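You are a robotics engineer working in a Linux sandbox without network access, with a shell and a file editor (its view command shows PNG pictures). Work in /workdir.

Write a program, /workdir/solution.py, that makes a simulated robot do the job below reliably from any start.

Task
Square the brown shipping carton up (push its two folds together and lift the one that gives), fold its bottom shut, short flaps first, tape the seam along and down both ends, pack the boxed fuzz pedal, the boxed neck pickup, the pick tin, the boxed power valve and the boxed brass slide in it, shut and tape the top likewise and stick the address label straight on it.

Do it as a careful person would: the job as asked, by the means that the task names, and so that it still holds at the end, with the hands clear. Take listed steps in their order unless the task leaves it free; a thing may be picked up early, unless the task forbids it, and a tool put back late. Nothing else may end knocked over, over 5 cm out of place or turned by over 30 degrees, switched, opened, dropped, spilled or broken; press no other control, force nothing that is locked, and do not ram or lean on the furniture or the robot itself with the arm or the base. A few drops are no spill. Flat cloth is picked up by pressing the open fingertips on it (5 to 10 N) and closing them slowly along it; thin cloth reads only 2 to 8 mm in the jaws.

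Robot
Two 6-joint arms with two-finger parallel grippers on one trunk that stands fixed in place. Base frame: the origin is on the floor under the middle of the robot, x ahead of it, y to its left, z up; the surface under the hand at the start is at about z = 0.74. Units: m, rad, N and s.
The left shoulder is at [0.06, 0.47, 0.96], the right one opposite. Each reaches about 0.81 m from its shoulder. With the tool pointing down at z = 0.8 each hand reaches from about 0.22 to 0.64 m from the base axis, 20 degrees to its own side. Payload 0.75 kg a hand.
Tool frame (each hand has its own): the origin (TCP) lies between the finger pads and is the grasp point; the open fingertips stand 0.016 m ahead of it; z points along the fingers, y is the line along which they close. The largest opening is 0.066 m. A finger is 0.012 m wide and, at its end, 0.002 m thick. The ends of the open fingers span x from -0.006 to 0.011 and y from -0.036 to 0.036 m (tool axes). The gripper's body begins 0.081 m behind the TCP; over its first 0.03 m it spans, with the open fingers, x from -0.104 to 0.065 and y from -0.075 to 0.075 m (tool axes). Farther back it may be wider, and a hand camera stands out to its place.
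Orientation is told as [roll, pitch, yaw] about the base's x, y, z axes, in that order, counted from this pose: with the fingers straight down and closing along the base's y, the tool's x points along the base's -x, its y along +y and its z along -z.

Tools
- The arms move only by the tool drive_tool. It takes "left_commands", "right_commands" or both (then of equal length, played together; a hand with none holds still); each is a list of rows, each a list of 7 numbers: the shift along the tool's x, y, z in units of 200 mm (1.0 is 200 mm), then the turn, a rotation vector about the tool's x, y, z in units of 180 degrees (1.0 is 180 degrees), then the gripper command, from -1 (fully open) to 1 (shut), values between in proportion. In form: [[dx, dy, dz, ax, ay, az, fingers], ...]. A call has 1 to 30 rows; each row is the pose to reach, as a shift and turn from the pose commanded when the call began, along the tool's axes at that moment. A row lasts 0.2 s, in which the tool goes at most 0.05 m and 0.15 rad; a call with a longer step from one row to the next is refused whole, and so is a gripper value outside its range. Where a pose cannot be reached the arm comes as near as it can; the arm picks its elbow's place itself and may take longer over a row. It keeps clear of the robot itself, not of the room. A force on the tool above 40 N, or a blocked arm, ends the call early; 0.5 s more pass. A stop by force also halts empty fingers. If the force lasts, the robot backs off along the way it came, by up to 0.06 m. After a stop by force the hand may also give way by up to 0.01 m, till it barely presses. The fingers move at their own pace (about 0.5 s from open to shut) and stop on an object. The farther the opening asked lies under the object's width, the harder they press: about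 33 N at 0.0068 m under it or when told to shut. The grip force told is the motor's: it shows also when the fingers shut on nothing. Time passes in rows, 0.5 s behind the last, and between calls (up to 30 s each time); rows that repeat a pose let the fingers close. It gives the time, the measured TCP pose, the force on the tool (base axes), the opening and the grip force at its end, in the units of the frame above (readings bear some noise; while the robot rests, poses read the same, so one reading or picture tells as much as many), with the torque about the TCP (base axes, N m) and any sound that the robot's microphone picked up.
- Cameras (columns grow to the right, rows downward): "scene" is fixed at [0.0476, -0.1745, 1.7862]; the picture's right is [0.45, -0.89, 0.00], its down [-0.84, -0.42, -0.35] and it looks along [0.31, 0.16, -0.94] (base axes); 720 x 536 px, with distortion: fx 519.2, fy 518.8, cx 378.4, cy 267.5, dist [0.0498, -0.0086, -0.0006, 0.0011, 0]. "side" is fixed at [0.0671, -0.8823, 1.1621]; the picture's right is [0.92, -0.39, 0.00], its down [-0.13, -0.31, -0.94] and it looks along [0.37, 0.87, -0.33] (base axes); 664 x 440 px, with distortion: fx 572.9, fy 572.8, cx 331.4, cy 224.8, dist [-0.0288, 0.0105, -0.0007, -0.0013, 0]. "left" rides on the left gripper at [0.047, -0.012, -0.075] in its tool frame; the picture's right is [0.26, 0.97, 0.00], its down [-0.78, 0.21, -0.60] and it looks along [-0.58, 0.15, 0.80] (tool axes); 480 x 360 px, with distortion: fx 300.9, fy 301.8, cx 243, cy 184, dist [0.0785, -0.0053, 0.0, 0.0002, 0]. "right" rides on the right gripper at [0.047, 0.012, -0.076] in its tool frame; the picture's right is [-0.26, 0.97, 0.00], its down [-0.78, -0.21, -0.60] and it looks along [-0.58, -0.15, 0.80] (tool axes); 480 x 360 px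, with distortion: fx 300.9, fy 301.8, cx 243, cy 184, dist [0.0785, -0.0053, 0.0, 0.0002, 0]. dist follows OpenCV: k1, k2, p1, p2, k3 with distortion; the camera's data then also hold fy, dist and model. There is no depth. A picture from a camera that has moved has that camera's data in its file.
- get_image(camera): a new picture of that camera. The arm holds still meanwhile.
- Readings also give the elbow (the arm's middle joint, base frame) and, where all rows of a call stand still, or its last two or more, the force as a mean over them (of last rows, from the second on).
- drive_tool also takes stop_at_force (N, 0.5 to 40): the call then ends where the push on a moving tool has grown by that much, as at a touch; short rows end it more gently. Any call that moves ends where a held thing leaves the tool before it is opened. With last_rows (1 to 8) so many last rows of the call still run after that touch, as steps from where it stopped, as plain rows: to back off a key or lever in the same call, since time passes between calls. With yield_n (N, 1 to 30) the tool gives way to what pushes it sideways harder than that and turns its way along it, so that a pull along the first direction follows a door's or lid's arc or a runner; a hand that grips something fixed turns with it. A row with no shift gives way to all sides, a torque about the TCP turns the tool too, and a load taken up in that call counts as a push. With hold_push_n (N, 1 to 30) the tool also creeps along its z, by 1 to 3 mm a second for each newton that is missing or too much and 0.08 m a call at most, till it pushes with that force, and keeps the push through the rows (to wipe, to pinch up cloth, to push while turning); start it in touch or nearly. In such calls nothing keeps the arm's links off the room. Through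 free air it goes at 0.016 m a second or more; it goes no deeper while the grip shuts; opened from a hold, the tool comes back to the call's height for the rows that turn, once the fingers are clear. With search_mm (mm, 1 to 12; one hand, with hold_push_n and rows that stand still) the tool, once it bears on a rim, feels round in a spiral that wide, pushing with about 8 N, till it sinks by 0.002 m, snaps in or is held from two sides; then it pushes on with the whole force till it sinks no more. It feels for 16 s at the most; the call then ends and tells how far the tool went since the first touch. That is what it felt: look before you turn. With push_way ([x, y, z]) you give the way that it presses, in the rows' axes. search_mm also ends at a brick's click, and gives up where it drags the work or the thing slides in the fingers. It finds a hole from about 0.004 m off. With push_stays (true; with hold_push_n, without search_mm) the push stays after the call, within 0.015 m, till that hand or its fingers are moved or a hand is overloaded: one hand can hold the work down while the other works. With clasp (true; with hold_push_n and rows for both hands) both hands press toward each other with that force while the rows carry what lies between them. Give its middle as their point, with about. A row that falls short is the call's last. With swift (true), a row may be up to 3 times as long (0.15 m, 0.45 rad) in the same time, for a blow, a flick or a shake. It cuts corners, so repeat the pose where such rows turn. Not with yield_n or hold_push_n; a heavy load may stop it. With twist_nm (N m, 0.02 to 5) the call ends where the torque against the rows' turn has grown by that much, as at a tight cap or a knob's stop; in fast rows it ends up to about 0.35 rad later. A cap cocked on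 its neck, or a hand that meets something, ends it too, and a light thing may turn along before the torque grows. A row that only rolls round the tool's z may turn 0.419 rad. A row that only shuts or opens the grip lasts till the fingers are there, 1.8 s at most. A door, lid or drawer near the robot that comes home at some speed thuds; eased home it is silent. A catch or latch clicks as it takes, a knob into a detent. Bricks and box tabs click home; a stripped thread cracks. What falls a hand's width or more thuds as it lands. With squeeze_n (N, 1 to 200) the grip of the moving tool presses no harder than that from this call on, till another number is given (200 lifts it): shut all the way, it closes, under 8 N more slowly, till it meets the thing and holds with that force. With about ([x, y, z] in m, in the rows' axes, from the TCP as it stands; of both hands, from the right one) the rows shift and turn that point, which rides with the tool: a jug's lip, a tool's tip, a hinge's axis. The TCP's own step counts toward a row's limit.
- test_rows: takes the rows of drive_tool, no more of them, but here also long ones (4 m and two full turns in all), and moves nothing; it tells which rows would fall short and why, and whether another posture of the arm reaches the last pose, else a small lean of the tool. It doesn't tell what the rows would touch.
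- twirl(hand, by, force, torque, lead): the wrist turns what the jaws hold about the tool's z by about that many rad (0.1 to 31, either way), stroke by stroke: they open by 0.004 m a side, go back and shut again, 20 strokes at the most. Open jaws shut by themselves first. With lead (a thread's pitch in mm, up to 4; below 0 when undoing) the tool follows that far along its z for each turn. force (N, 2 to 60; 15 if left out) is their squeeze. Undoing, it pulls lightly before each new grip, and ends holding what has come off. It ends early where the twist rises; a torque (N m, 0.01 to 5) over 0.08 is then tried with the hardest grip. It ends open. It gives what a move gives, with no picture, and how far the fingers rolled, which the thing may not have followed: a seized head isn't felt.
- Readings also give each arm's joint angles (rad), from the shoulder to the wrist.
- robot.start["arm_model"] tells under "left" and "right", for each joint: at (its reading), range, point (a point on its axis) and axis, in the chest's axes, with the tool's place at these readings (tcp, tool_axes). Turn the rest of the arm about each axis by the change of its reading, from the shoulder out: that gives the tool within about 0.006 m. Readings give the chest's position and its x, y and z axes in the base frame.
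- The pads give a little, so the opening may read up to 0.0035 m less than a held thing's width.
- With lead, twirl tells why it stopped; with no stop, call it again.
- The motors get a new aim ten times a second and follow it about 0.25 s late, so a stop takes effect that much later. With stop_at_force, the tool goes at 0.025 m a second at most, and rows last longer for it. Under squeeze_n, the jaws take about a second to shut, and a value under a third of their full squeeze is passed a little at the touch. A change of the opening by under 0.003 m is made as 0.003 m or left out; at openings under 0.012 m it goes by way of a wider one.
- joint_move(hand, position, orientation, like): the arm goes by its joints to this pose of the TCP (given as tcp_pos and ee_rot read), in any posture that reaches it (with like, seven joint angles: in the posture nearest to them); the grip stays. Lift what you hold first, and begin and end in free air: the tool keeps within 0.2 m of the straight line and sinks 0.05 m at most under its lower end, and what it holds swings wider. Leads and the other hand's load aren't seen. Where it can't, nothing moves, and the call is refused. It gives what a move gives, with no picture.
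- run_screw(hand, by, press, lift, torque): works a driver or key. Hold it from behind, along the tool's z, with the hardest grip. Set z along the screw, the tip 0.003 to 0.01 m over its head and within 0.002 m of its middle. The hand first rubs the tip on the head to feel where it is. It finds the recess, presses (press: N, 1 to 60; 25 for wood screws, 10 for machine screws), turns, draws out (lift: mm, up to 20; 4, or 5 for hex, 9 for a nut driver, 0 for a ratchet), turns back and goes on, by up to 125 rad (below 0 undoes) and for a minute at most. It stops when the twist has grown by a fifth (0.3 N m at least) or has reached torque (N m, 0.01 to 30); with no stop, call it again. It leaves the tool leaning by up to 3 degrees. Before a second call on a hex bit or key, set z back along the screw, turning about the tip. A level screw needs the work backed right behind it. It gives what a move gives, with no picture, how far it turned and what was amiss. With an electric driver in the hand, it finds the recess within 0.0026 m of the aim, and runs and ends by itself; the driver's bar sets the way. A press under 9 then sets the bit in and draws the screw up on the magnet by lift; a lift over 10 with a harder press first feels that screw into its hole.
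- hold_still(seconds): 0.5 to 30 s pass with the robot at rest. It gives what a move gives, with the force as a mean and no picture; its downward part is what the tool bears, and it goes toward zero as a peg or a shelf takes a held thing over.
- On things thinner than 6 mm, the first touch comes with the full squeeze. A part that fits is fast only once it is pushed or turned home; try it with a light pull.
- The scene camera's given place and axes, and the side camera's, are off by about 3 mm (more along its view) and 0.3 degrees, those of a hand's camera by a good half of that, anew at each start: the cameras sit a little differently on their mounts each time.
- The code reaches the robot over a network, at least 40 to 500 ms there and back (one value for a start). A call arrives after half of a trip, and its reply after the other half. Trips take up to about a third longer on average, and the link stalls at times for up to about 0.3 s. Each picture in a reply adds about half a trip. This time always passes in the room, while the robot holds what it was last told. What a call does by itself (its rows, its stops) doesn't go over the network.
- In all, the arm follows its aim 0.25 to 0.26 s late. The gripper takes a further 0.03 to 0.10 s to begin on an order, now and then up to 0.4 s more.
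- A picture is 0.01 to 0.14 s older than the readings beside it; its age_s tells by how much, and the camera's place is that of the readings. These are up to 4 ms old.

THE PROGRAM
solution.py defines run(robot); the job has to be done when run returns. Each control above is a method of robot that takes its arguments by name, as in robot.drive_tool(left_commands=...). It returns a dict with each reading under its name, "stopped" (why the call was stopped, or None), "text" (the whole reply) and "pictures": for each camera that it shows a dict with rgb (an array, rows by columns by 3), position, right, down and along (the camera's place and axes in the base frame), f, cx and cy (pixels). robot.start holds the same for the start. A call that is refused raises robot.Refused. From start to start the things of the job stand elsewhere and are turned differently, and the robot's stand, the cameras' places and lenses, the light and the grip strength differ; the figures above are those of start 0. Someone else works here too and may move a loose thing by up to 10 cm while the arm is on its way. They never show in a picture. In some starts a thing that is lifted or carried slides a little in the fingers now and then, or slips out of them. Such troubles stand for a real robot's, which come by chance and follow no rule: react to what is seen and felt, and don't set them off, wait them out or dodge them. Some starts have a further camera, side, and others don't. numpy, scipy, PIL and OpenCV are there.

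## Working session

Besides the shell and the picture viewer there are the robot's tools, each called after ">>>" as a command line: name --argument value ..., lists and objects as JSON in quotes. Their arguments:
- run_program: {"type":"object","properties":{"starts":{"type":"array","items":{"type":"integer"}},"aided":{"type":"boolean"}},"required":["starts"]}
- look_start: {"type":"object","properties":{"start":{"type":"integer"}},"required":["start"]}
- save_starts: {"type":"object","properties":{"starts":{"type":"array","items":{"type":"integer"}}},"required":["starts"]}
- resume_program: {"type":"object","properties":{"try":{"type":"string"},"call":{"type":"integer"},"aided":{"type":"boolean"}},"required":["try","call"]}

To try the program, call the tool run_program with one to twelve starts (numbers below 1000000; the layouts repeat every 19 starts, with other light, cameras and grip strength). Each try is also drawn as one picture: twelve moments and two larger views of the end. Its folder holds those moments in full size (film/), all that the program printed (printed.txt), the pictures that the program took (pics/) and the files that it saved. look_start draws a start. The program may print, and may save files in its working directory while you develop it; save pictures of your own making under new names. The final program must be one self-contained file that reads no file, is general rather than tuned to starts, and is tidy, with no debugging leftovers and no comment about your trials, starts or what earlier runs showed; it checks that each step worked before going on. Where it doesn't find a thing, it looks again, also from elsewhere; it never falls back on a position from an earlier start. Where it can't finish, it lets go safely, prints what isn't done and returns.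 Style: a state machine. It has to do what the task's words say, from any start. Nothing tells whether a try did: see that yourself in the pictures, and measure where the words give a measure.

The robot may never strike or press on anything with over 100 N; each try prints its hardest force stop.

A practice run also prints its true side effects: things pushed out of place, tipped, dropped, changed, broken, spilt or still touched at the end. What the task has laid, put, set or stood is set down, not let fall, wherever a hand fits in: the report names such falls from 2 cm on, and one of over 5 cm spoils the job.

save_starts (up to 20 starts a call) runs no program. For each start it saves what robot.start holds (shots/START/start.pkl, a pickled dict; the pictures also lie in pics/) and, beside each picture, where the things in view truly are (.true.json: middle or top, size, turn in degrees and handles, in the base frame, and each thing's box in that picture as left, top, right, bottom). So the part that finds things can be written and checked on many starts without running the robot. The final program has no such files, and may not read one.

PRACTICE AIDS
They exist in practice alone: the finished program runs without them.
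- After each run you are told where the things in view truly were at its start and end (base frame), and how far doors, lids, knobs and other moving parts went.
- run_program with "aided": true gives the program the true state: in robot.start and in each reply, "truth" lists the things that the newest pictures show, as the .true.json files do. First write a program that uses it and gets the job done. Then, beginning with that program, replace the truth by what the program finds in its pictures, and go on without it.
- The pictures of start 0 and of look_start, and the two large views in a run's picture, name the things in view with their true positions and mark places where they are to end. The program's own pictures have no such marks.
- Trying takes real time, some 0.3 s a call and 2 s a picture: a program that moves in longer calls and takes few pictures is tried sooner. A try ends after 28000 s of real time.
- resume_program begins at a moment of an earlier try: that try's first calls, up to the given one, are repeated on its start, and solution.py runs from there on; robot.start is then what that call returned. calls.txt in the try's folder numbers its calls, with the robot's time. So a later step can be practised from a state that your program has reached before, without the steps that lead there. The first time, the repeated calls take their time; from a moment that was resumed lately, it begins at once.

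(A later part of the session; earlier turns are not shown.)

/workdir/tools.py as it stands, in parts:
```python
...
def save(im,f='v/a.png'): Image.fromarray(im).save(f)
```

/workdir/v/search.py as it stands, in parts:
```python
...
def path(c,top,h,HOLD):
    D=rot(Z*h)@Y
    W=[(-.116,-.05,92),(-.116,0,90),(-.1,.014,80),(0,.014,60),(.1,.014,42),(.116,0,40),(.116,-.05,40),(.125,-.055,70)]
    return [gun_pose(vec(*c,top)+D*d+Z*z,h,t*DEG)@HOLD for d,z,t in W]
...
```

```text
truly, parts that move: brown shipping carton back bottom flap turns from 90 (shut) to 0 (open) degrees: 0 at the start, 0 to 90.3 on the way, 90 at the end; brown shipping carton front bottom flap turns from 90 (shut) to 0 (open) degrees: 0 at the start, 0 to 90.3 on the way, 90 at the end; brown shipping carton left bottom flap turns from 90 (shut) to 0 (open) degrees: 0 at the start, 0 to 103.9 on the way, 89.7 at the end; brown shipping carton back wall turns from 90 (shut) to 0 (open) degrees: 178 at the start, 45 to 178 on the way, 92.7 at the end; brown shipping carton left wall turns from 90 (shut) to 0 (open) degrees: 2 at the start, 2 to 135 on the way, 87.3 at the end; brown shipping carton left top flap turns from 90 (shut) to 0 (open) degrees: 0 at the start, 0 to 104.1 on the way, 89.9 at the end; brown shipping carton front top flap turns from 90 (shut) to 0 (open) degrees: 0 at the start, -71.4 to 90.6 on the way, 90.2 at the end; brown shipping carton back top flap turns from 90 (shut) to 0 (open) degrees: 0 at the start, -64.7 to 90.3 on the way, 90.3 at the end
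The carton is packed, taped and labelled.

start 85: the program ran to its end; ended at 1060 s after 604 calls; force stops 0; side effects: none; picture: runs/118_start85/film.png
truly, at the start (base frame, m): brown shipping carton middle [0.328, -0.01, 0.742], turned -79.0 degrees; boxed fuzz pedal middle [0.415, 0.307, 0.768], turned -88.0 degrees; brown shipping carton inside top [0.284, -0.019, 0.813], turned -79.0 degrees; boxed neck pickup middle [0.332, 0.312, 0.759], turned -93.0 degrees; pick tin middle [0.25, 0.322, 0.754], turned -85.0 degrees; boxed power valve middle [0.395, 0.209, 0.762], turned 1.0 degrees; boxed brass slide middle [0.265, 0.22, 0.759], turned -4.0 degrees; address label middle [0.262, -0.45, 0.815], turned -90.0 degrees; order tray middle [0.33, 0.272, 0.746], turned -90.0 degrees; brown shipping carton left bottom flap middle [0.241, 0.003, 0.748], turned to 0.0 degrees (shut 90.0, open 0.0); brown shipping carton left wall middle [0.322, 0.019, 0.748], turned to 2.0 degrees (shut 90.0, open 0.0); brown shipping carton front bottom flap middle [0.243, -0.027, 0.742], turned to 0.0 degrees (shut 90.0, open 0.0); patch plug middle [0.448, 0.416, 0.75], turned -90.0 degrees; brown shipping carton back bottom flap middle [0.271, -0.164, 0.751], turned to 0.0 degrees (shut 90.0, open 0.0); brown shipping carton back wall middle [0.355, -0.147, 0.751], turned to 178.0 degrees (shut 90.0, open 0.0); patch plug middle [0.448, 0.456, 0.75], turned -90.0 degrees
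truly, at the end (base frame, m): brown shipping carton middle [0.416, 0.06, 0.792], turned -28.0 degrees; boxed fuzz pedal middle [0.377, 0.028, 0.77], turned -25.0 degrees; brown shipping carton inside top [0.382, -0.003, 0.748], turned -28.0 degrees; boxed neck pickup middle [0.336, -0.012, 0.762], turned -29.0 degrees; pick tin middle [0.377, 0.03, 0.805], turned -28.0 degrees; boxed power valve middle [0.333, -0.01, 0.795], turned -28.0 degrees; boxed brass slide middle [0.415, -0.05, 0.762], turned 151.0 degrees; address label middle [0.369, -0.036, 0.846], turned -116.0 degrees; red tape gun middle [0.363, -0.314, 0.769], turned -1.0 degrees; brown shipping carton back top flap middle [0.37, -0.038, 0.843], turned to 90.3 degrees (shut 90.0, open 0.0); brown shipping carton front top flap middle [0.399, 0.028, 0.843], turned to 90.2 degrees (shut 90.0, open 0.0); brown shipping carton left top flap middle [0.327, 0.028, 0.839], turned to 89.9 degrees (shut 90.0, open 0.0); order tray middle [0.33, 0.272, 0.746], turned -90.0 degrees; brown shipping carton right top flap middle [0.442, -0.037, 0.839], turned to 89.9 degrees (shut 90.0, open 0.0); brown shipping carton back wall middle [0.353, -0.07, 0.792], turned to 92.7 degrees (shut 90.0, open 0.0); label feeder middle [0.3, -0.45, 0.777], turned -90.0 degrees
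truly, parts that move: brown shipping carton left bottom flap turns from 90 (shut) to 0 (open) degrees: 0 at the start, 0 to 106.1 on the way, 89.7 at the end; brown shipping carton left wall turns from 90 (shut) to 0 (open) degrees: 2 at the start, 2 to 135 on the way, 87.3 at the end; brown shipping carton front bottom flap turns from 90 (shut) to 0 (open) degrees: 0 at the start, 0 to 90.3 on the way, 90 at the end; brown shipping carton back bottom flap turns from 90 (shut) to 0 (open) degrees: 0 at the start, 0 to 90.6 on the way, 90 at the end; brown shipping carton back wall turns from 90 (shut) to 0 (open) degrees: 178 at the start, 45 to 178 on the way, 92.7 at the end; brown shipping carton right bottom flap turns from 90 (shut) to 0 (open) degrees: -0 at the start, -0 to 107.5 on the way, 89.7 at the end; brown shipping carton right wall turns from 90 (shut) to 0 (open) degrees: 2 at the start, 2 to 135 on the way, 87.3 at the end; brown shipping carton right top flap turns from 90 (shut) to 0 (open) degrees: -0 at the start, -0 to 105.6 on the way, 89.9 at the end
The carton is packed, taped and labelled.

start 86: the program ran to its end; ended at 1110 s after 629 calls; force stops 0; side effects: none; picture: runs/118_start86/film.png
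truly, at the start (base frame, m): brown shipping carton middle [0.418, 0.097, 0.742], turned -91.0 degrees; boxed fuzz pedal middle [0.515, 0.407, 0.768], turned -88.0 degrees; brown shipping carton inside top [0.374, 0.097, 0.813], turned -91.0 degrees; boxed neck pickup middle [0.432, 0.412, 0.759], turned -93.0 degrees; pick tin middle [0.35, 0.422, 0.754], turned -85.0 degrees; boxed power valve middle [0.495, 0.309, 0.762], turned 1.0 degrees; boxed brass slide middle [0.365, 0.32, 0.759], turned -4.0 degrees; address label middle [0.362, -0.35, 0.815], turned -90.0 degrees; brown shipping carton back bottom flap middle [0.331, -0.042, 0.751], turned to 0.0 degrees (shut 90.0, open 0.0); brown shipping carton front bottom flap middle [0.332, 0.098, 0.742], turned to 0.0 degrees (shut 90.0, open 0.0); brown shipping carton left bottom flap middle [0.336, 0.128, 0.748], turned to 0.0 degrees (shut 90.0, open 0.0); brown shipping carton back wall middle [0.417, -0.043, 0.751], turned to 178.0 degrees (shut 90.0, open 0.0); order tray middle [0.43, 0.372, 0.746], turned -90.0 degrees; brown shipping carton left wall middle [0.419, 0.127, 0.748], turned to 2.0 degrees (shut 90.0, open 0.0); brown shipping carton back top flap middle [0.503, -0.044, 0.751], turned to 0.0 degrees (shut 90.0, open 0.0); brown shipping carton front top flap middle [0.505, 0.096, 0.742], turned to 0.0 degrees (shut 90.0, open 0.0)
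truly, at the end (base frame, m): brown shipping carton middle [0.421, 0.059, 0.792], turned -28.0 degrees; boxed fuzz pedal middle [0.383, 0.027, 0.77], turned -26.0 degrees; brown shipping carton inside top [0.387, -0.004, 0.748], turned -28.0 degrees; boxed neck pickup middle [0.34, -0.014, 0.762], turned -29.0 degrees; pick tin middle [0.379, 0.027, 0.805], turned -28.0 degrees; boxed power valve middle [0.342, -0.018, 0.795], turned -28.0 degrees; boxed brass slide middle [0.422, -0.052, 0.762], turned 151.0 degrees; address label middle [0.373, -0.038, 0.845], turned -119.0 degrees; label feeder middle [0.4, -0.35, 0.777], turned -90.0 degrees; brown shipping carton back top flap middle [0.376, -0.039, 0.843], turned to 90.3 degrees (shut 90.0, open 0.0); brown shipping carton front top flap middle [0.404, 0.027, 0.843], turned to 90.2 degrees (shut 90.0, open 0.0); brown shipping carton left top flap middle [0.332, 0.026, 0.839], turned to 89.9 degrees (shut 90.0, open 0.0); brown shipping carton right top flap middle [0.448, -0.038, 0.839], turned to 89.9 degrees (shut 90.0, open 0.0); red tape gun middle [0.448, -0.207, 0.769], turned -1.0 degrees; brown shipping carton back wall middle [0.359, -0.071, 0.792], turned to 92.7 degrees (shut 90.0, open 0.0); order tray middle [0.43, 0.372, 0.746], turned -90.0 degrees
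truly, parts that move: brown shipping carton back bottom flap turns from 90 (shut) to 0 (open) degrees: 0 at the start, 0 to 90.6 on the way, 90 at the end; brown shipping carton front bottom flap turns from 90 (shut) to 0 (open) degrees: 0 at the start, 0 to 90.3 on the way, 90 at the end; brown shipping carton left bottom flap turns from 90 (shut) to 0 (open) degrees: 0 at the start, 0 to 102 on the way, 89.7 at the end; brown shipping carton back wall turns from 90 (shut) to 0 (open) degrees: 178 at the start, 45 to 178 on the way, 92.7 at the end; brown shipping carton left wall turns from 90 (shut) to 0 (open) degrees: 2 at the start, 2 to 101.3 on the way, 87.3 at the end; brown shipping carton back top flap turns from 90 (shut) to 0 (open) degrees: 0 at the start, -68.5 to 90.3 on the way, 90.3 at the end; brown shipping carton front top flap turns from 90 (shut) to 0 (open) degrees: 0 at the start, -74.4 to 90.6 on the way, 90.2 at the end; brown shipping carton left top flap turns from 90 (shut) to 0 (open) degrees: 0 at the start, 0 to 102.1 on the way, 89.9 at the end
The carton is packed, taped and labelled.

start 87: the program ran to its end; ended at 931 s after 639 calls; force stops 0; side effects: none; picture: runs/118_start87/film.png
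truly, at the start (base frame, m): brown shipping carton middle [0.384, 0.023, 0.742], turned -85.0 degrees; boxed fuzz pedal middle [0.515, 0.307, 0.768], turned -88.0 degrees; brown shipping carton inside top [0.339, 0.019, 0.813], turned -85.0 degrees; boxed neck pickup middle [0.432, 0.312, 0.759], turned -93.0 degrees; pick tin middle [0.35, 0.322, 0.754], turned -85.0 degrees; boxed power valve middle [0.495, 0.209, 0.762], turned 1.0 degrees; boxed brass slide middle [0.365, 0.22, 0.759], turned -4.0 degrees; address label middle [0.362, -0.45, 0.815], turned -90.0 degrees; brown shipping carton back bottom flap middle [0.309, -0.124, 0.751], turned to 0.0 degrees (shut 90.0, open 0.0); brown shipping carton back wall middle [0.395, -0.117, 0.751], turned to 178.0 degrees (shut 90.0, open 0.0); brown shipping carton right bottom flap middle [0.316, -0.153, 0.744], turned to -0.0 degrees (shut 90.0, open 0.0); brown shipping carton right wall middle [0.398, -0.147, 0.744], turned to 2.0 degrees (shut 90.0, open 0.0); brown shipping carton front bottom flap middle [0.298, 0.016, 0.742], turned to 0.0 degrees (shut 90.0, open 0.0); brown shipping carton left bottom flap middle [0.299, 0.046, 0.748], turned to 0.0 degrees (shut 90.0, open 0.0); brown shipping carton left wall middle [0.381, 0.053, 0.748], turned to 2.0 degrees (shut 90.0, open 0.0); brown shipping carton back top flap middle [0.481, -0.109, 0.751], turned to 0.0 degrees (shut 90.0, open 0.0)
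truly, at the end (base frame, m): brown shipping carton middle [0.416, 0.063, 0.792], turned -29.0 degrees; boxed fuzz pedal middle [0.378, 0.035, 0.77], turned -28.0 degrees; brown shipping carton inside top [0.381, 0.001, 0.748], turned -29.0 degrees; boxed neck pickup middle [0.335, -0.009, 0.762], turned -30.0 degrees; pick tin middle [0.376, 0.034, 0.805], turned -29.0 degrees; boxed power valve middle [0.333, -0.004, 0.795], turned -29.0 degrees; boxed brass slide middle [0.413, -0.047, 0.762], turned 151.0 degrees; address label middle [0.368, -0.034, 0.845], turned -119.0 degrees; brown shipping carton front top flap middle [0.398, 0.032, 0.843], turned to 90.2 degrees (shut 90.0, open 0.0); brown shipping carton back top flap middle [0.369, -0.034, 0.843], turned to 90.3 degrees (shut 90.0, open 0.0); brown shipping carton left top flap middle [0.326, 0.033, 0.839], turned to 89.9 degrees (shut 90.0, open 0.0); order tray middle [0.43, 0.272, 0.746], turned -90.0 degrees; brown shipping carton right top flap middle [0.441, -0.035, 0.839], turned to 89.9 degrees (shut 90.0, open 0.0); red tape gun middle [0.459, -0.291, 0.769], turned 2.0 degrees; brown shipping carton back wall middle [0.351, -0.065, 0.792], turned to 92.7 degrees (shut 90.0, open 0.0); brown shipping carton left wall middle [0.295, 0.049, 0.792], turned to 87.3 degrees (shut 90.0, open 0.0)
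truly, parts that move: brown shipping carton back bottom flap turns from 90 (shut) to 0 (open) degrees: 0 at the start, 0 to 90.3 on the way, 90 at the end; brown shipping carton back wall turns from 90 (shut) to 0 (open) degrees: 178 at the start, 45 to 178 on the way, 92.7 at the end; brown shipping carton right bottom flap turns from 90 (shut) to 0 (open) degrees: -0 at the start, -0 to 98.6 on the way, 89.7 at the end; brown shipping carton right wall turns from 90 (shut) to 0 (open) degrees: 2 at the start, 2 to 135 on the way, 87.3 at the end; brown shipping carton front bottom flap turns from 90 (shut) to 0 (open) degrees: 0 at the start, 0 to 90.3 on the way, 90 at the end; brown shipping carton left bottom flap turns from 90 (shut) to 0 (open) degrees: 0 at the start, 0 to 101.6 on the way, 89.7 at the end; brown shipping carton left wall turns from 90 (shut) to 0 (open) degrees: 2 at the start, 2 to 102.9 on the way, 87.3 at the end; brown shipping carton back top flap turns from 90 (shut) to 0 (open) degrees: 0 at the start, -69.1 to 90.3 on the way, 90.3 at the end
The carton is packed, taped and labelled.

start 88: the program ran to its end; ended at 1069 s after 628 calls; force stops 0; side effects: none; picture: runs/118_start88/film.png
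truly, at the start (base frame, m): brown shipping carton middle [0.311, 0.008, 0.742], turned -75.0 degrees; boxed fuzz pedal middle [0.415, 0.307, 0.768], turned -88.0 degrees; brown shipping carton inside top [0.268, -0.003, 0.813], turned -75.0 degrees; boxed neck pickup middle [0.332, 0.312, 0.759], turned -93.0 degrees; pick tin middle [0.25, 0.322, 0.754], turned -85.0 degrees; boxed power valve middle [0.395, 0.209, 0.762], turned 1.0 degrees; boxed brass slide middle [0.265, 0.22, 0.759], turned -4.0 degrees; address label middle [0.262, -0.45, 0.815], turned -90.0 degrees; brown shipping carton left wall middle [0.304, 0.037, 0.748], turned to 2.0 degrees (shut 90.0, open 0.0); brown shipping carton left bottom flap middle [0.224, 0.016, 0.748], turned to 0.0 degrees (shut 90.0, open 0.0); brown shipping carton front bottom flap middle [0.228, -0.014, 0.742], turned to 0.0 degrees (shut 90.0, open 0.0); brown shipping carton back wall middle [0.348, -0.127, 0.751], turned to 178.0 degrees (shut 90.0, open 0.0); brown shipping carton back bottom flap middle [0.264, -0.149, 0.751], turned to 0.0 degrees (shut 90.0, open 0.0); brown shipping carton left top flap middle [0.383, 0.059, 0.748], turned to 0.0 degrees (shut 90.0, open 0.0); brown shipping carton front top flap middle [0.395, 0.03, 0.742], turned to 0.0 degrees (shut 90.0, open 0.0); brown shipping carton back top flap middle [0.431, -0.105, 0.751], turned to 0.0 degrees (shut 90.0, open 0.0)
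truly, at the end (base frame, m): brown shipping carton middle [0.418, 0.055, 0.792], turned -29.0 degrees; boxed fuzz pedal middle [0.38, 0.023, 0.771], turned -28.0 degrees; brown shipping carton inside top [0.383, -0.008, 0.748], turned -29.0 degrees; boxed neck pickup middle [0.336, -0.019, 0.762], turned -31.0 degrees; pick tin middle [0.376, 0.025, 0.805], turned -29.0 degrees; boxed power valve middle [0.336, -0.017, 0.795], turned -29.0 degrees; boxed brass slide middle [0.416, -0.06, 0.762], turned 151.0 degrees; address label middle [0.373, -0.042, 0.845], turned -118.0 degrees; red tape gun middle [0.338, -0.304, 0.769], turned 3.0 degrees; brown shipping carton back top flap middle [0.371, -0.043, 0.843], turned to 90.3 degrees (shut 90.0, open 0.0); brown shipping carton front top flap middle [0.4, 0.024, 0.843], turned to 90.2 degrees (shut 90.0, open 0.0); brown shipping carton left top flap middle [0.328, 0.024, 0.839], turned to 90.0 degrees (shut 90.0, open 0.0); order tray middle [0.33, 0.272, 0.746], turned -90.0 degrees; brown shipping carton right top flap middle [0.443, -0.043, 0.839], turned to 90.0 degrees (shut 90.0, open 0.0); brown shipping carton back wall middle [0.354, -0.074, 0.792], turned to 92.7 degrees (shut 90.0, open 0.0); label feeder middle [0.3, -0.449, 0.777], turned -91.0 degrees
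truly, parts that move: brown shipping carton left wall turns from 90 (shut) to 0 (open) degrees: 2 at the start, 2 to 135 on the way, 87.3 at the end; brown shipping carton left bottom flap turns from 90 (shut) to 0 (open) degrees: 0 at the start, 0 to 107 on the way, 89.7 at the end; brown shipping carton front bottom flap turns from 90 (shut) to 0 (open) degrees: 0 at the start, 0 to 90.3 on the way, 90 at the end; brown shipping carton back wall turns from 90 (shut) to 0 (open) degrees: 178 at the start, 45 to 178 on the way, 92.7 at the end; brown shipping carton back bottom flap turns from 90 (shut) to 0 (open) degrees: 0 at the start, 0 to 90.8 on the way, 90 at the end; brown shipping carton left top flap turns from 90 (shut) to 0 (open) degrees: 0 at the start, 0 to 104.8 on the way, 90 at the end; brown shipping carton front top flap turns from 90 (shut) to 0 (open) degrees: 0 at the start, -78.4 to 90.6 on the way, 90.2 at the end; brown shipping carton back top flap turns from 90 (shut) to 0 (open) degrees: 0 at the start, -70.2 to 90.4 on the way, 90.3 at the end
The carton is packed, taped and labelled.

start 89: the program ran to its end; ended at 983 s after 659 calls; force stops 0; side effects: none; picture: runs/118_start89/film.png
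truly, at the start (base frame, m): brown shipping carton middle [0.441, -0.011, 0.742], turned -88.0 degrees; boxed fuzz pedal middle [0.515, 0.257, 0.768], turned -88.0 degrees; brown shipping carton inside top [0.396, -0.012, 0.813], turned -88.0 degrees; boxed neck pickup middle [0.432, 0.262, 0.759], turned -93.0 degrees; pick tin middle [0.35, 0.272, 0.754], turned -85.0 degrees; boxed power valve middle [0.495, 0.159, 0.762], turned 1.0 degrees; boxed brass slide middle [0.365, 0.17, 0.759], turned -4.0 degrees; address label middle [0.362, -0.5, 0.815], turned -90.0 degrees; order tray middle [0.43, 0.222, 0.746], turned -90.0 degrees; brown shipping carton back bottom flap middle [0.358, -0.153, 0.751], turned to 0.0 degrees (shut 90.0, open 0.0); brown shipping carton front bottom flap middle [0.354, -0.013, 0.742], turned to 0.0 degrees (shut 90.0, open 0.0); brown shipping carton left bottom flap middle [0.357, 0.017, 0.748], turned to 0.0 degrees (shut 90.0, open 0.0); brown shipping carton back wall middle [0.445, -0.151, 0.751], turned to 178.0 degrees (shut 90.0, open 0.0); brown shipping carton left wall middle [0.44, 0.019, 0.748], turned to 2.0 degrees (shut 90.0, open 0.0); patch plug middle [0.548, 0.366, 0.75], turned -90.0 degrees; brown shipping carton back top flap middle [0.531, -0.148, 0.751], turned to 0.0 degrees (shut 90.0, open 0.0)
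truly, at the end (base frame, m): brown shipping carton middle [0.415, 0.03, 0.792], turned -28.0 degrees; boxed fuzz pedal middle [0.377, -0.002, 0.771], turned -26.0 degrees; brown shipping carton inside top [0.381, -0.033, 0.748], turned -28.0 degrees; boxed neck pickup middle [0.336, -0.044, 0.762], turned -29.0 degrees; pick tin middle [0.375, -0.001, 0.805], turned -28.0 degrees; boxed power valve middle [0.332, -0.042, 0.795], turned -29.0 degrees; boxed brass slide middle [0.417, -0.083, 0.762], turned 153.0 degrees; address label middle [0.371, -0.067, 0.845], turned -118.0 degrees; brown shipping carton back top flap middle [0.369, -0.068, 0.843], turned to 90.3 degrees (shut 90.0, open 0.0); brown shipping carton front top flap middle [0.398, -0.001, 0.843], turned to 90.2 degrees (shut 90.0, open 0.0); brown shipping carton left top flap middle [0.326, -0.002, 0.839], turned to 90.0 degrees (shut 90.0, open 0.0); red tape gun middle [0.432, -0.34, 0.769], turned -3.0 degrees; brown shipping carton right top flap middle [0.441, -0.067, 0.839], turned to 90.0 degrees (shut 90.0, open 0.0); order tray middle [0.43, 0.222, 0.746], turned -90.0 degrees; brown shipping carton back wall middle [0.352, -0.099, 0.792], turned to 92.7 degrees (shut 90.0, open 0.0); brown shipping carton left wall middle [0.294, 0.014, 0.792], turned to 87.3 degrees (shut 90.0, open 0.0)
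truly, parts that move: brown shipping carton back bottom flap turns from 90 (shut) to 0 (open) degrees: 0 at the start, 0 to 90.6 on the way, 90 at the end; brown shipping carton front bottom flap turns from 90 (shut) to 0 (open) degrees: 0 at the start, 0 to 90.3 on the way, 90 at the end; brown shipping carton left bottom flap turns from 90 (shut) to 0 (open) degrees: 0 at the start, 0 to 106.3 on the way, 89.7 at the end; brown shipping carton back wall turns from 90 (shut) to 0 (open) degrees: 178 at the start, 45 to 178 on the way, 92.7 at the end; brown shipping carton left wall turns from 90 (shut) to 0 (open) degrees: 2 at the start, 2 to 135 on the way, 87.3 at the end; brown shipping carton back top flap turns from 90 (shut) to 0 (open) degrees: 0 at the start, -71.7 to 90.3 on the way, 90.3 at the end; brown shipping carton right bottom flap turns from 90 (shut) to 0 (open) degrees: -0 at the start, -0 to 110 on the way, 89.7 at the end; brown shipping carton right wall turns from 90 (shut) to 0 (open) degrees: 2 at the start, 2 to 135 on the way, 87.3 at the end
take_good: the valve is not in the grip
The carton is packed, taped and labelled.

start 90: the program ran to its end; ended at 1094 s after 616 calls; force stops 0; side effects: none; picture: runs/118_start90/film.png
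truly, at the start (base frame, m): brown shipping carton middle [0.378, 0.071, 0.742], turned -67.0 degrees; boxed fuzz pedal middle [0.515, 0.357, 0.768], turned -88.0 degrees; brown shipping carton inside top [0.337, 0.053, 0.813], turned -67.0 degrees; boxed neck pickup middle [0.432, 0.362, 0.759], turned -93.0 degrees; pick tin middle [0.35, 0.372, 0.754], turned -85.0 degrees; boxed power valve middle [0.495, 0.259, 0.762], turned 1.0 degrees; boxed brass slide middle [0.365, 0.27, 0.759], turned -4.0 degrees; address label middle [0.362, -0.4, 0.815], turned -90.0 degrees; brown shipping carton left bottom flap middle [0.29, 0.066, 0.748], turned to 0.0 degrees (shut 90.0, open 0.0); brown shipping carton front bottom flap middle [0.299, 0.037, 0.742], turned to 0.0 degrees (shut 90.0, open 0.0); brown shipping carton back bottom flap middle [0.354, -0.092, 0.751], turned to 0.0 degrees (shut 90.0, open 0.0); brown shipping carton left wall middle [0.366, 0.098, 0.748], turned to 2.0 degrees (shut 90.0, open 0.0); order tray middle [0.43, 0.322, 0.746], turned -90.0 degrees; brown shipping carton back wall middle [0.433, -0.058, 0.751], turned to 178.0 degrees (shut 90.0, open 0.0); brown shipping carton left top flap middle [0.442, 0.131, 0.748], turned to 0.0 degrees (shut 90.0, open 0.0); brown shipping carton front top flap middle [0.457, 0.105, 0.742], turned to 0.0 degrees (shut 90.0, open 0.0)
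truly, at the end (base frame, m): brown shipping carton middle [0.407, 0.062, 0.792], turned -29.0 degrees; boxed fuzz pedal middle [0.371, 0.035, 0.77], turned -27.0 degrees; brown shipping carton inside top [0.373, -0.001, 0.748], turned -29.0 degrees; boxed neck pickup middle [0.324, -0.009, 0.762], turned -30.0 degrees; pick tin middle [0.365, 0.032, 0.805], turned -29.0 degrees; boxed power valve middle [0.322, -0.007, 0.795], turned -28.0 degrees; boxed brass slide middle [0.406, -0.052, 0.762], turned 151.0 degrees; address label middle [0.362, -0.035, 0.845], turned -118.0 degrees; brown shipping carton back top flap middle [0.361, -0.036, 0.843], turned to 90.2 degrees (shut 90.0, open 0.0); brown shipping carton front top flap middle [0.39, 0.031, 0.843], turned to 90.2 degrees (shut 90.0, open 0.0); brown shipping carton left top flap middle [0.318, 0.031, 0.839], turned to 89.9 degrees (shut 90.0, open 0.0); label feeder middle [0.4, -0.4, 0.777], turned -90.0 degrees; red tape gun middle [0.442, -0.253, 0.769], turned 3.0 degrees; brown shipping carton right top flap middle [0.433, -0.036, 0.839], turned to 89.9 degrees (shut 90.0, open 0.0); brown shipping carton back wall middle [0.343, -0.067, 0.792], turned to 92.7 degrees (shut 90.0, open 0.0); order tray middle [0.43, 0.322, 0.746], turned -90.0 degrees
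truly, parts that move: brown shipping carton left bottom flap turns from 90 (shut) to 0 (open) degrees: 0 at the start, 0 to 101.2 on the way, 89.7 at the end; brown shipping carton front bottom flap turns from 90 (shut) to 0 (open) degrees: 0 at the start, -1.5 to 90.3 on the way, 90 at the end; brown shipping carton back bottom flap turns from 90 (shut) to 0 (open) degrees: 0 at the start, -1.5 to 90.3 on the way, 90 at the end; brown shipping carton left wall turns from 90 (shut) to 0 (open) degrees: 2 at the start, 2 to 101.8 on the way, 87.3 at the end; brown shipping carton back wall turns from 90 (shut) to 0 (open) degrees: 178 at the start, 45 to 178 on the way, 92.7 at the end; brown shipping carton left top flap turns from 90 (shut) to 0 (open) degrees: 0 at the start, 0 to 98.2 on the way, 89.9 at the end; brown shipping carton front top flap turns from 90 (shut) to 0 (open) degrees: 0 at the start, -69.8 to 90.3 on the way, 90.2 at the end; brown shipping carton right bottom flap turns from 90 (shut) to 0 (open) degrees: -0 at the start, -0 to 101.7 on the way, 89.7 at the end
The carton is packed, taped and labelled.

start 91: the program ran to its end; ended at 1043 s after 643 calls; force stops 0; side effects: none; picture: runs/118_start91/film.png
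truly, at the start (base frame, m): brown shipping carton middle [0.269, 0.015, 0.742], turned -62.0 degrees; boxed fuzz pedal middle [0.415, 0.307, 0.768], turned -88.0 degrees; brown shipping carton inside top [0.23, -0.005, 0.813], turned -62.0 degrees; boxed neck pickup middle [0.332, 0.312, 0.759], turned -93.0 degrees; pick tin middle [0.25, 0.322, 0.754], turned -85.0 degrees; boxed power valve middle [0.395, 0.209, 0.762], turned 1.0 degrees; boxed brass slide middle [0.265, 0.22, 0.759], turned -4.0 degrees; address label middle [0.262, -0.45, 0.815], turned -90.0 degrees; brown shipping carton back wall middle [0.335, -0.108, 0.751], turned to 178.0 degrees (shut 90.0, open 0.0); brown shipping carton back bottom flap middle [0.258, -0.149, 0.751], turned to 0.0 degrees (shut 90.0, open 0.0); brown shipping carton front bottom flap middle [0.193, -0.025, 0.742], turned to 0.0 degrees (shut 90.0, open 0.0); brown shipping carton left wall middle [0.255, 0.042, 0.748], turned to 2.0 degrees (shut 90.0, open 0.0); brown shipping carton left bottom flap middle [0.182, 0.004, 0.748], turned to 0.0 degrees (shut 90.0, open 0.0); brown shipping carton back top flap middle [0.411, -0.068, 0.751], turned to 0.0 degrees (shut 90.0, open 0.0); brown shipping carton front top flap middle [0.346, 0.056, 0.742], turned to 0.0 degrees (shut 90.0, open 0.0); brown shipping carton left top flap middle [0.328, 0.081, 0.748], turned to 0.0 degrees (shut 90.0, open 0.0)
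truly, at the end (base frame, m): brown shipping carton middle [0.416, 0.064, 0.792], turned -28.0 degrees; boxed fuzz pedal middle [0.376, 0.036, 0.771], turned -25.0 degrees; brown shipping carton inside top [0.382, 0.001, 0.748], turned -28.0 degrees; boxed neck pickup middle [0.335, -0.009, 0.762], turned -28.0 degrees; pick tin middle [0.376, 0.035, 0.805], turned -28.0 degrees; boxed power valve middle [0.334, -0.007, 0.795], turned -28.0 degrees; boxed brass slide middle [0.414, -0.05, 0.762], turned 151.0 degrees; address label middle [0.373, -0.032, 0.845], turned -116.0 degrees; red tape gun middle [0.35, -0.293, 0.769], turned 2.0 degrees; brown shipping carton back top flap middle [0.371, -0.034, 0.843], turned to 90.2 degrees (shut 90.0, open 0.0); brown shipping carton front top flap middle [0.399, 0.033, 0.843], turned to 90.2 degrees (shut 90.0, open 0.0); brown shipping carton left top flap middle [0.327, 0.032, 0.839], turned to 89.9 degrees (shut 90.0, open 0.0); order tray middle [0.33, 0.272, 0.746], turned -90.0 degrees; brown shipping carton right top flap middle [0.442, -0.033, 0.839], turned to 89.9 degrees (shut 90.0, open 0.0); brown shipping carton back wall middle [0.354, -0.065, 0.792], turned to 92.7 degrees (shut 90.0, open 0.0); label feeder middle [0.3, -0.45, 0.777], turned -90.0 degrees
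truly, parts that move: brown shipping carton back wall turns from 90 (shut) to 0 (open) degrees: 178 at the start, 45 to 178 on the way, 92.7 at the end; brown shipping carton back bottom flap turns from 90 (shut) to 0 (open) degrees: 0 at the start, 0 to 90.3 on the way, 90 at the end; brown shipping carton front bottom flap turns from 90 (shut) to 0 (open) degrees: 0 at the start, 0 to 90.3 on the way, 90 at the end; brown shipping carton left wall turns from 90 (shut) to 0 (open) degrees: 2 at the start, 2 to 102.3 on the way, 87.3 at the end; brown shipping carton left bottom flap turns from 90 (shut) to 0 (open) degrees: 0 at the start, 0 to 101.6 on the way, 89.7 at the end; brown shipping carton back top flap turns from 90 (shut) to 0 (open) degrees: 0 at the start, -66.7 to 90.3 on the way, 90.2 at the end; brown shipping carton front top flap turns from 90 (shut) to 0 (open) degrees: 0 at the start, -69.4 to 90.6 on the way, 90.2 at the end; brown shipping carton left top flap turns from 90 (shut) to 0 (open) degrees: 0 at the start, 0 to 99.6 on the way, 89.9 at the end
The carton is packed, taped and labelled.
```

```bash
cd /workdir; ls runs/118_start82 runs/118_start82/film; ls runs/118_start82/pics | wc -l; ls runs/118_start82/pics | tail -8; cat ev5.py; cat mont.py; grep -c get_image runs/118_start82/calls.txt; tail -5 runs/118_start82/calls.txt | cut -c1-200
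```

```text
runs/118_start82:
calls.txt
film
film.png
pics
printed.txt
solution.py

runs/118_start82/film:
00_0s.png
01_81s.png
02_177s.png
03_292s.png
04_442s.png
05_559s.png
06_712s.png
07_794s.png
08_873s.png
09_943s.png
10_1003s.png
11_1060s.png
286
687_left.json
687_left.png
714_scene.json
714_scene.png
715_left.json
715_left.png
716_right.json
716_right.png
# ev5.py RUN... : per-cell tape contrast in the carton dump after each turn_back
from vis import *
for r in sys.argv[1:]:
  for dd in sorted(glob.glob('runs/'+(r.replace(':','_start') if ':' in r else r+'*'))):
    al=sorted(glob.glob(dd+'/see_*_carton.pkl'));tt=lambda f:int(os.path.basename(f).split('_')[1])
    for s in sorted(glob.glob(dd+'/st_*_turn_back.pkl')):
      for f in [f for f in al if tt(f)>tt(s)][:1]:
        d=see(f);eyes=[Eye(v) for v in d['views']];c=Carton(*d['guess'][0]);c=find_carton(eyes,[c]).thing
        seam=[(0,-LONG-.003,z) for z in(-.048,-.03,-.013)]+[(0,y,.003) for y in np.linspace(-.085,.085,10)]+[(0,LONG+.003,z) for z in(-.013,-.03,-.048)]
        P=apply(c.pose,np.array(seam)[:,None]+np.outer((-.045,-.008,.008,.045),X));o=np.full(16,np.nan)
        for e in eyes:
            seen=e.view.shows(P).all(1)&unhidden(P[:,1],carton_shape(c),e.origin)
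            k=e.view.sample(P,e.view.tints())@(1,-1,0)@(-.5,.5,.5,-.5);o[seen]=np.fmax(o,k)[seen]
        print(f[5:24],(o*100).round().astype(int))
import sys
from PIL import Image,ImageDraw
out=sys.argv[1];cols=int(sys.argv[2]);w=int(sys.argv[3]);fs=sys.argv[4:]
ims=[Image.open(f).convert('RGB') for f in fs]
ims=[i.resize((w,int(i.height*w/i.width)),Image.LANCZOS) for i in ims]
h=max(i.height for i in ims);rows=(len(ims)+cols-1)//cols
W=Image.new('RGB',(w*cols,h*rows))
for k,i in enumerate(ims):
    ImageDraw.Draw(i).text((3,3),fs[k].split('/')[-1][:-4],fill=(0,255,0))
    W.paste(i,((k%cols)*w,(k//cols)*h))
W.save(out)
139
675 1052.1 s drive_tool
676 1058.8 s drive_tool
677 1058.9 s get_image
678 1059.6 s get_image
679 1060.1 s get_image
```

View /workdir/runs/118_start82/film.png

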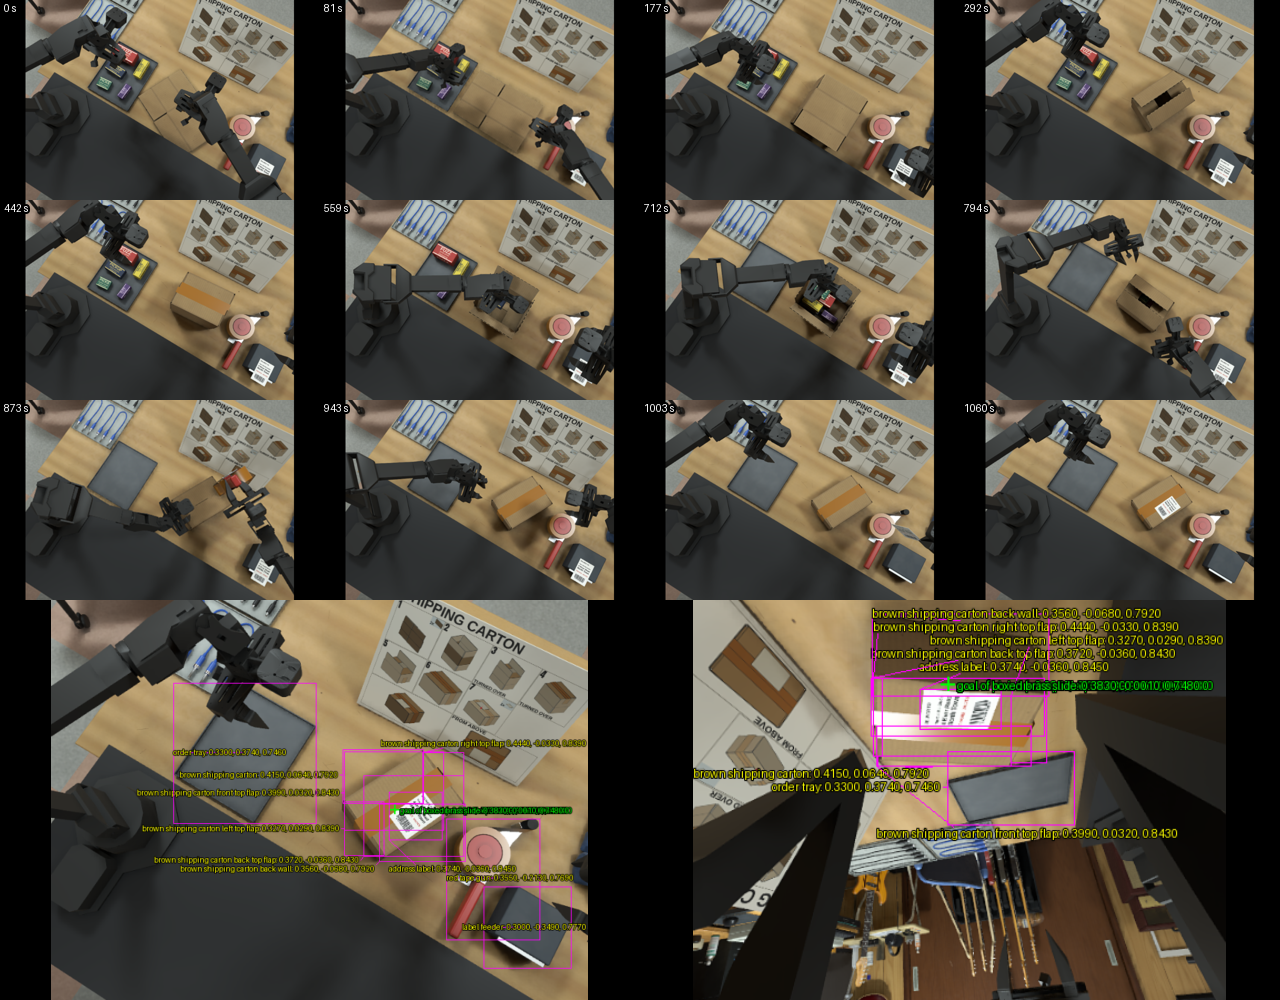

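```bash
cd /workdir && cat > fin.py <<'E'
# fin.py RUN [starts] : montage of the tape-check pictures (left, right for bottom; left, right for top; last scene)
import sys,glob,os,json
from PIL import Image,ImageDraw
rows=[]
for d in sorted(glob.glob('runs/%s_start*'%sys.argv[1]),key=lambda d:int(d.split('start')[1])):
    if len(sys.argv)>3 and d.split('start')[1] not in sys.argv[3:]: continue
    fs=sorted(glob.glob(d+'/pics/*.png'));fs=[f for f in fs if not os.path.basename(f).startswith('000')]
    times=[float(l.split()[1]) for l in open(d+'/calls.txt') if 'get_image' in l]
    cams=[os.path.basename(f)[:-4].split('_')[1] for f in fs]
    assert len(times)==len(fs),(len(times),len(fs))
    tr=[k for k in range(len(fs)-2) if cams[k:k+3]==['scene','left','right'] and times[k+2]-times[k]<3 and times[k]>30]
    # tape = a gap between triplets with a scene+right pair (gun) and two single left pictures (roller)
    picks=[tr[i+2] for i in range(len(tr)-2) if cams[tr[i]+3:tr[i+1]][-4:]==['scene','right','left','left']]
    print(d,[times[k] for k in picks])
    ims=[]
    for k in picks:
        for j in (1,2): ims.append(Image.open(fs[k+j]).convert('RGB').crop((110,10,370,230)))
    ims.append(Image.open(fs[tr[-1]]).convert('RGB').crop((350,170,610,390)))
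    ImageDraw.Draw(ims[0]).text((3,3),d[5:],fill=(0,255,0));rows.append(ims)
W=Image.new('RGB',(260*max(map(len,rows)),220*len(rows)))
for r,ims in enumerate(rows):
    for c,i in enumerate(ims): W.paste(i,(260*c,220*r))
W.save(sys.argv[2])
E
python3 fin.py 118 v/f1.png 82 83 84 85 86; python3 fin.py 118 v/f2.png 87 88 89 90 91
```

```text
runs/118_start82 [442.3, 957.5]
runs/118_start83 [376.5, 895.4]
runs/118_start84 [419.9, 988.7]
runs/118_start85 [400.5, 950.8]
runs/118_start86 [420.6, 997.3]
runs/118_start87 [352.5, 837.0]
runs/118_start88 [403.1, 956.2]
runs/118_start89 [367.3, 886.8]
runs/118_start90 [423.0, 984.8]
runs/118_start91 [401.0, 938.1]
```

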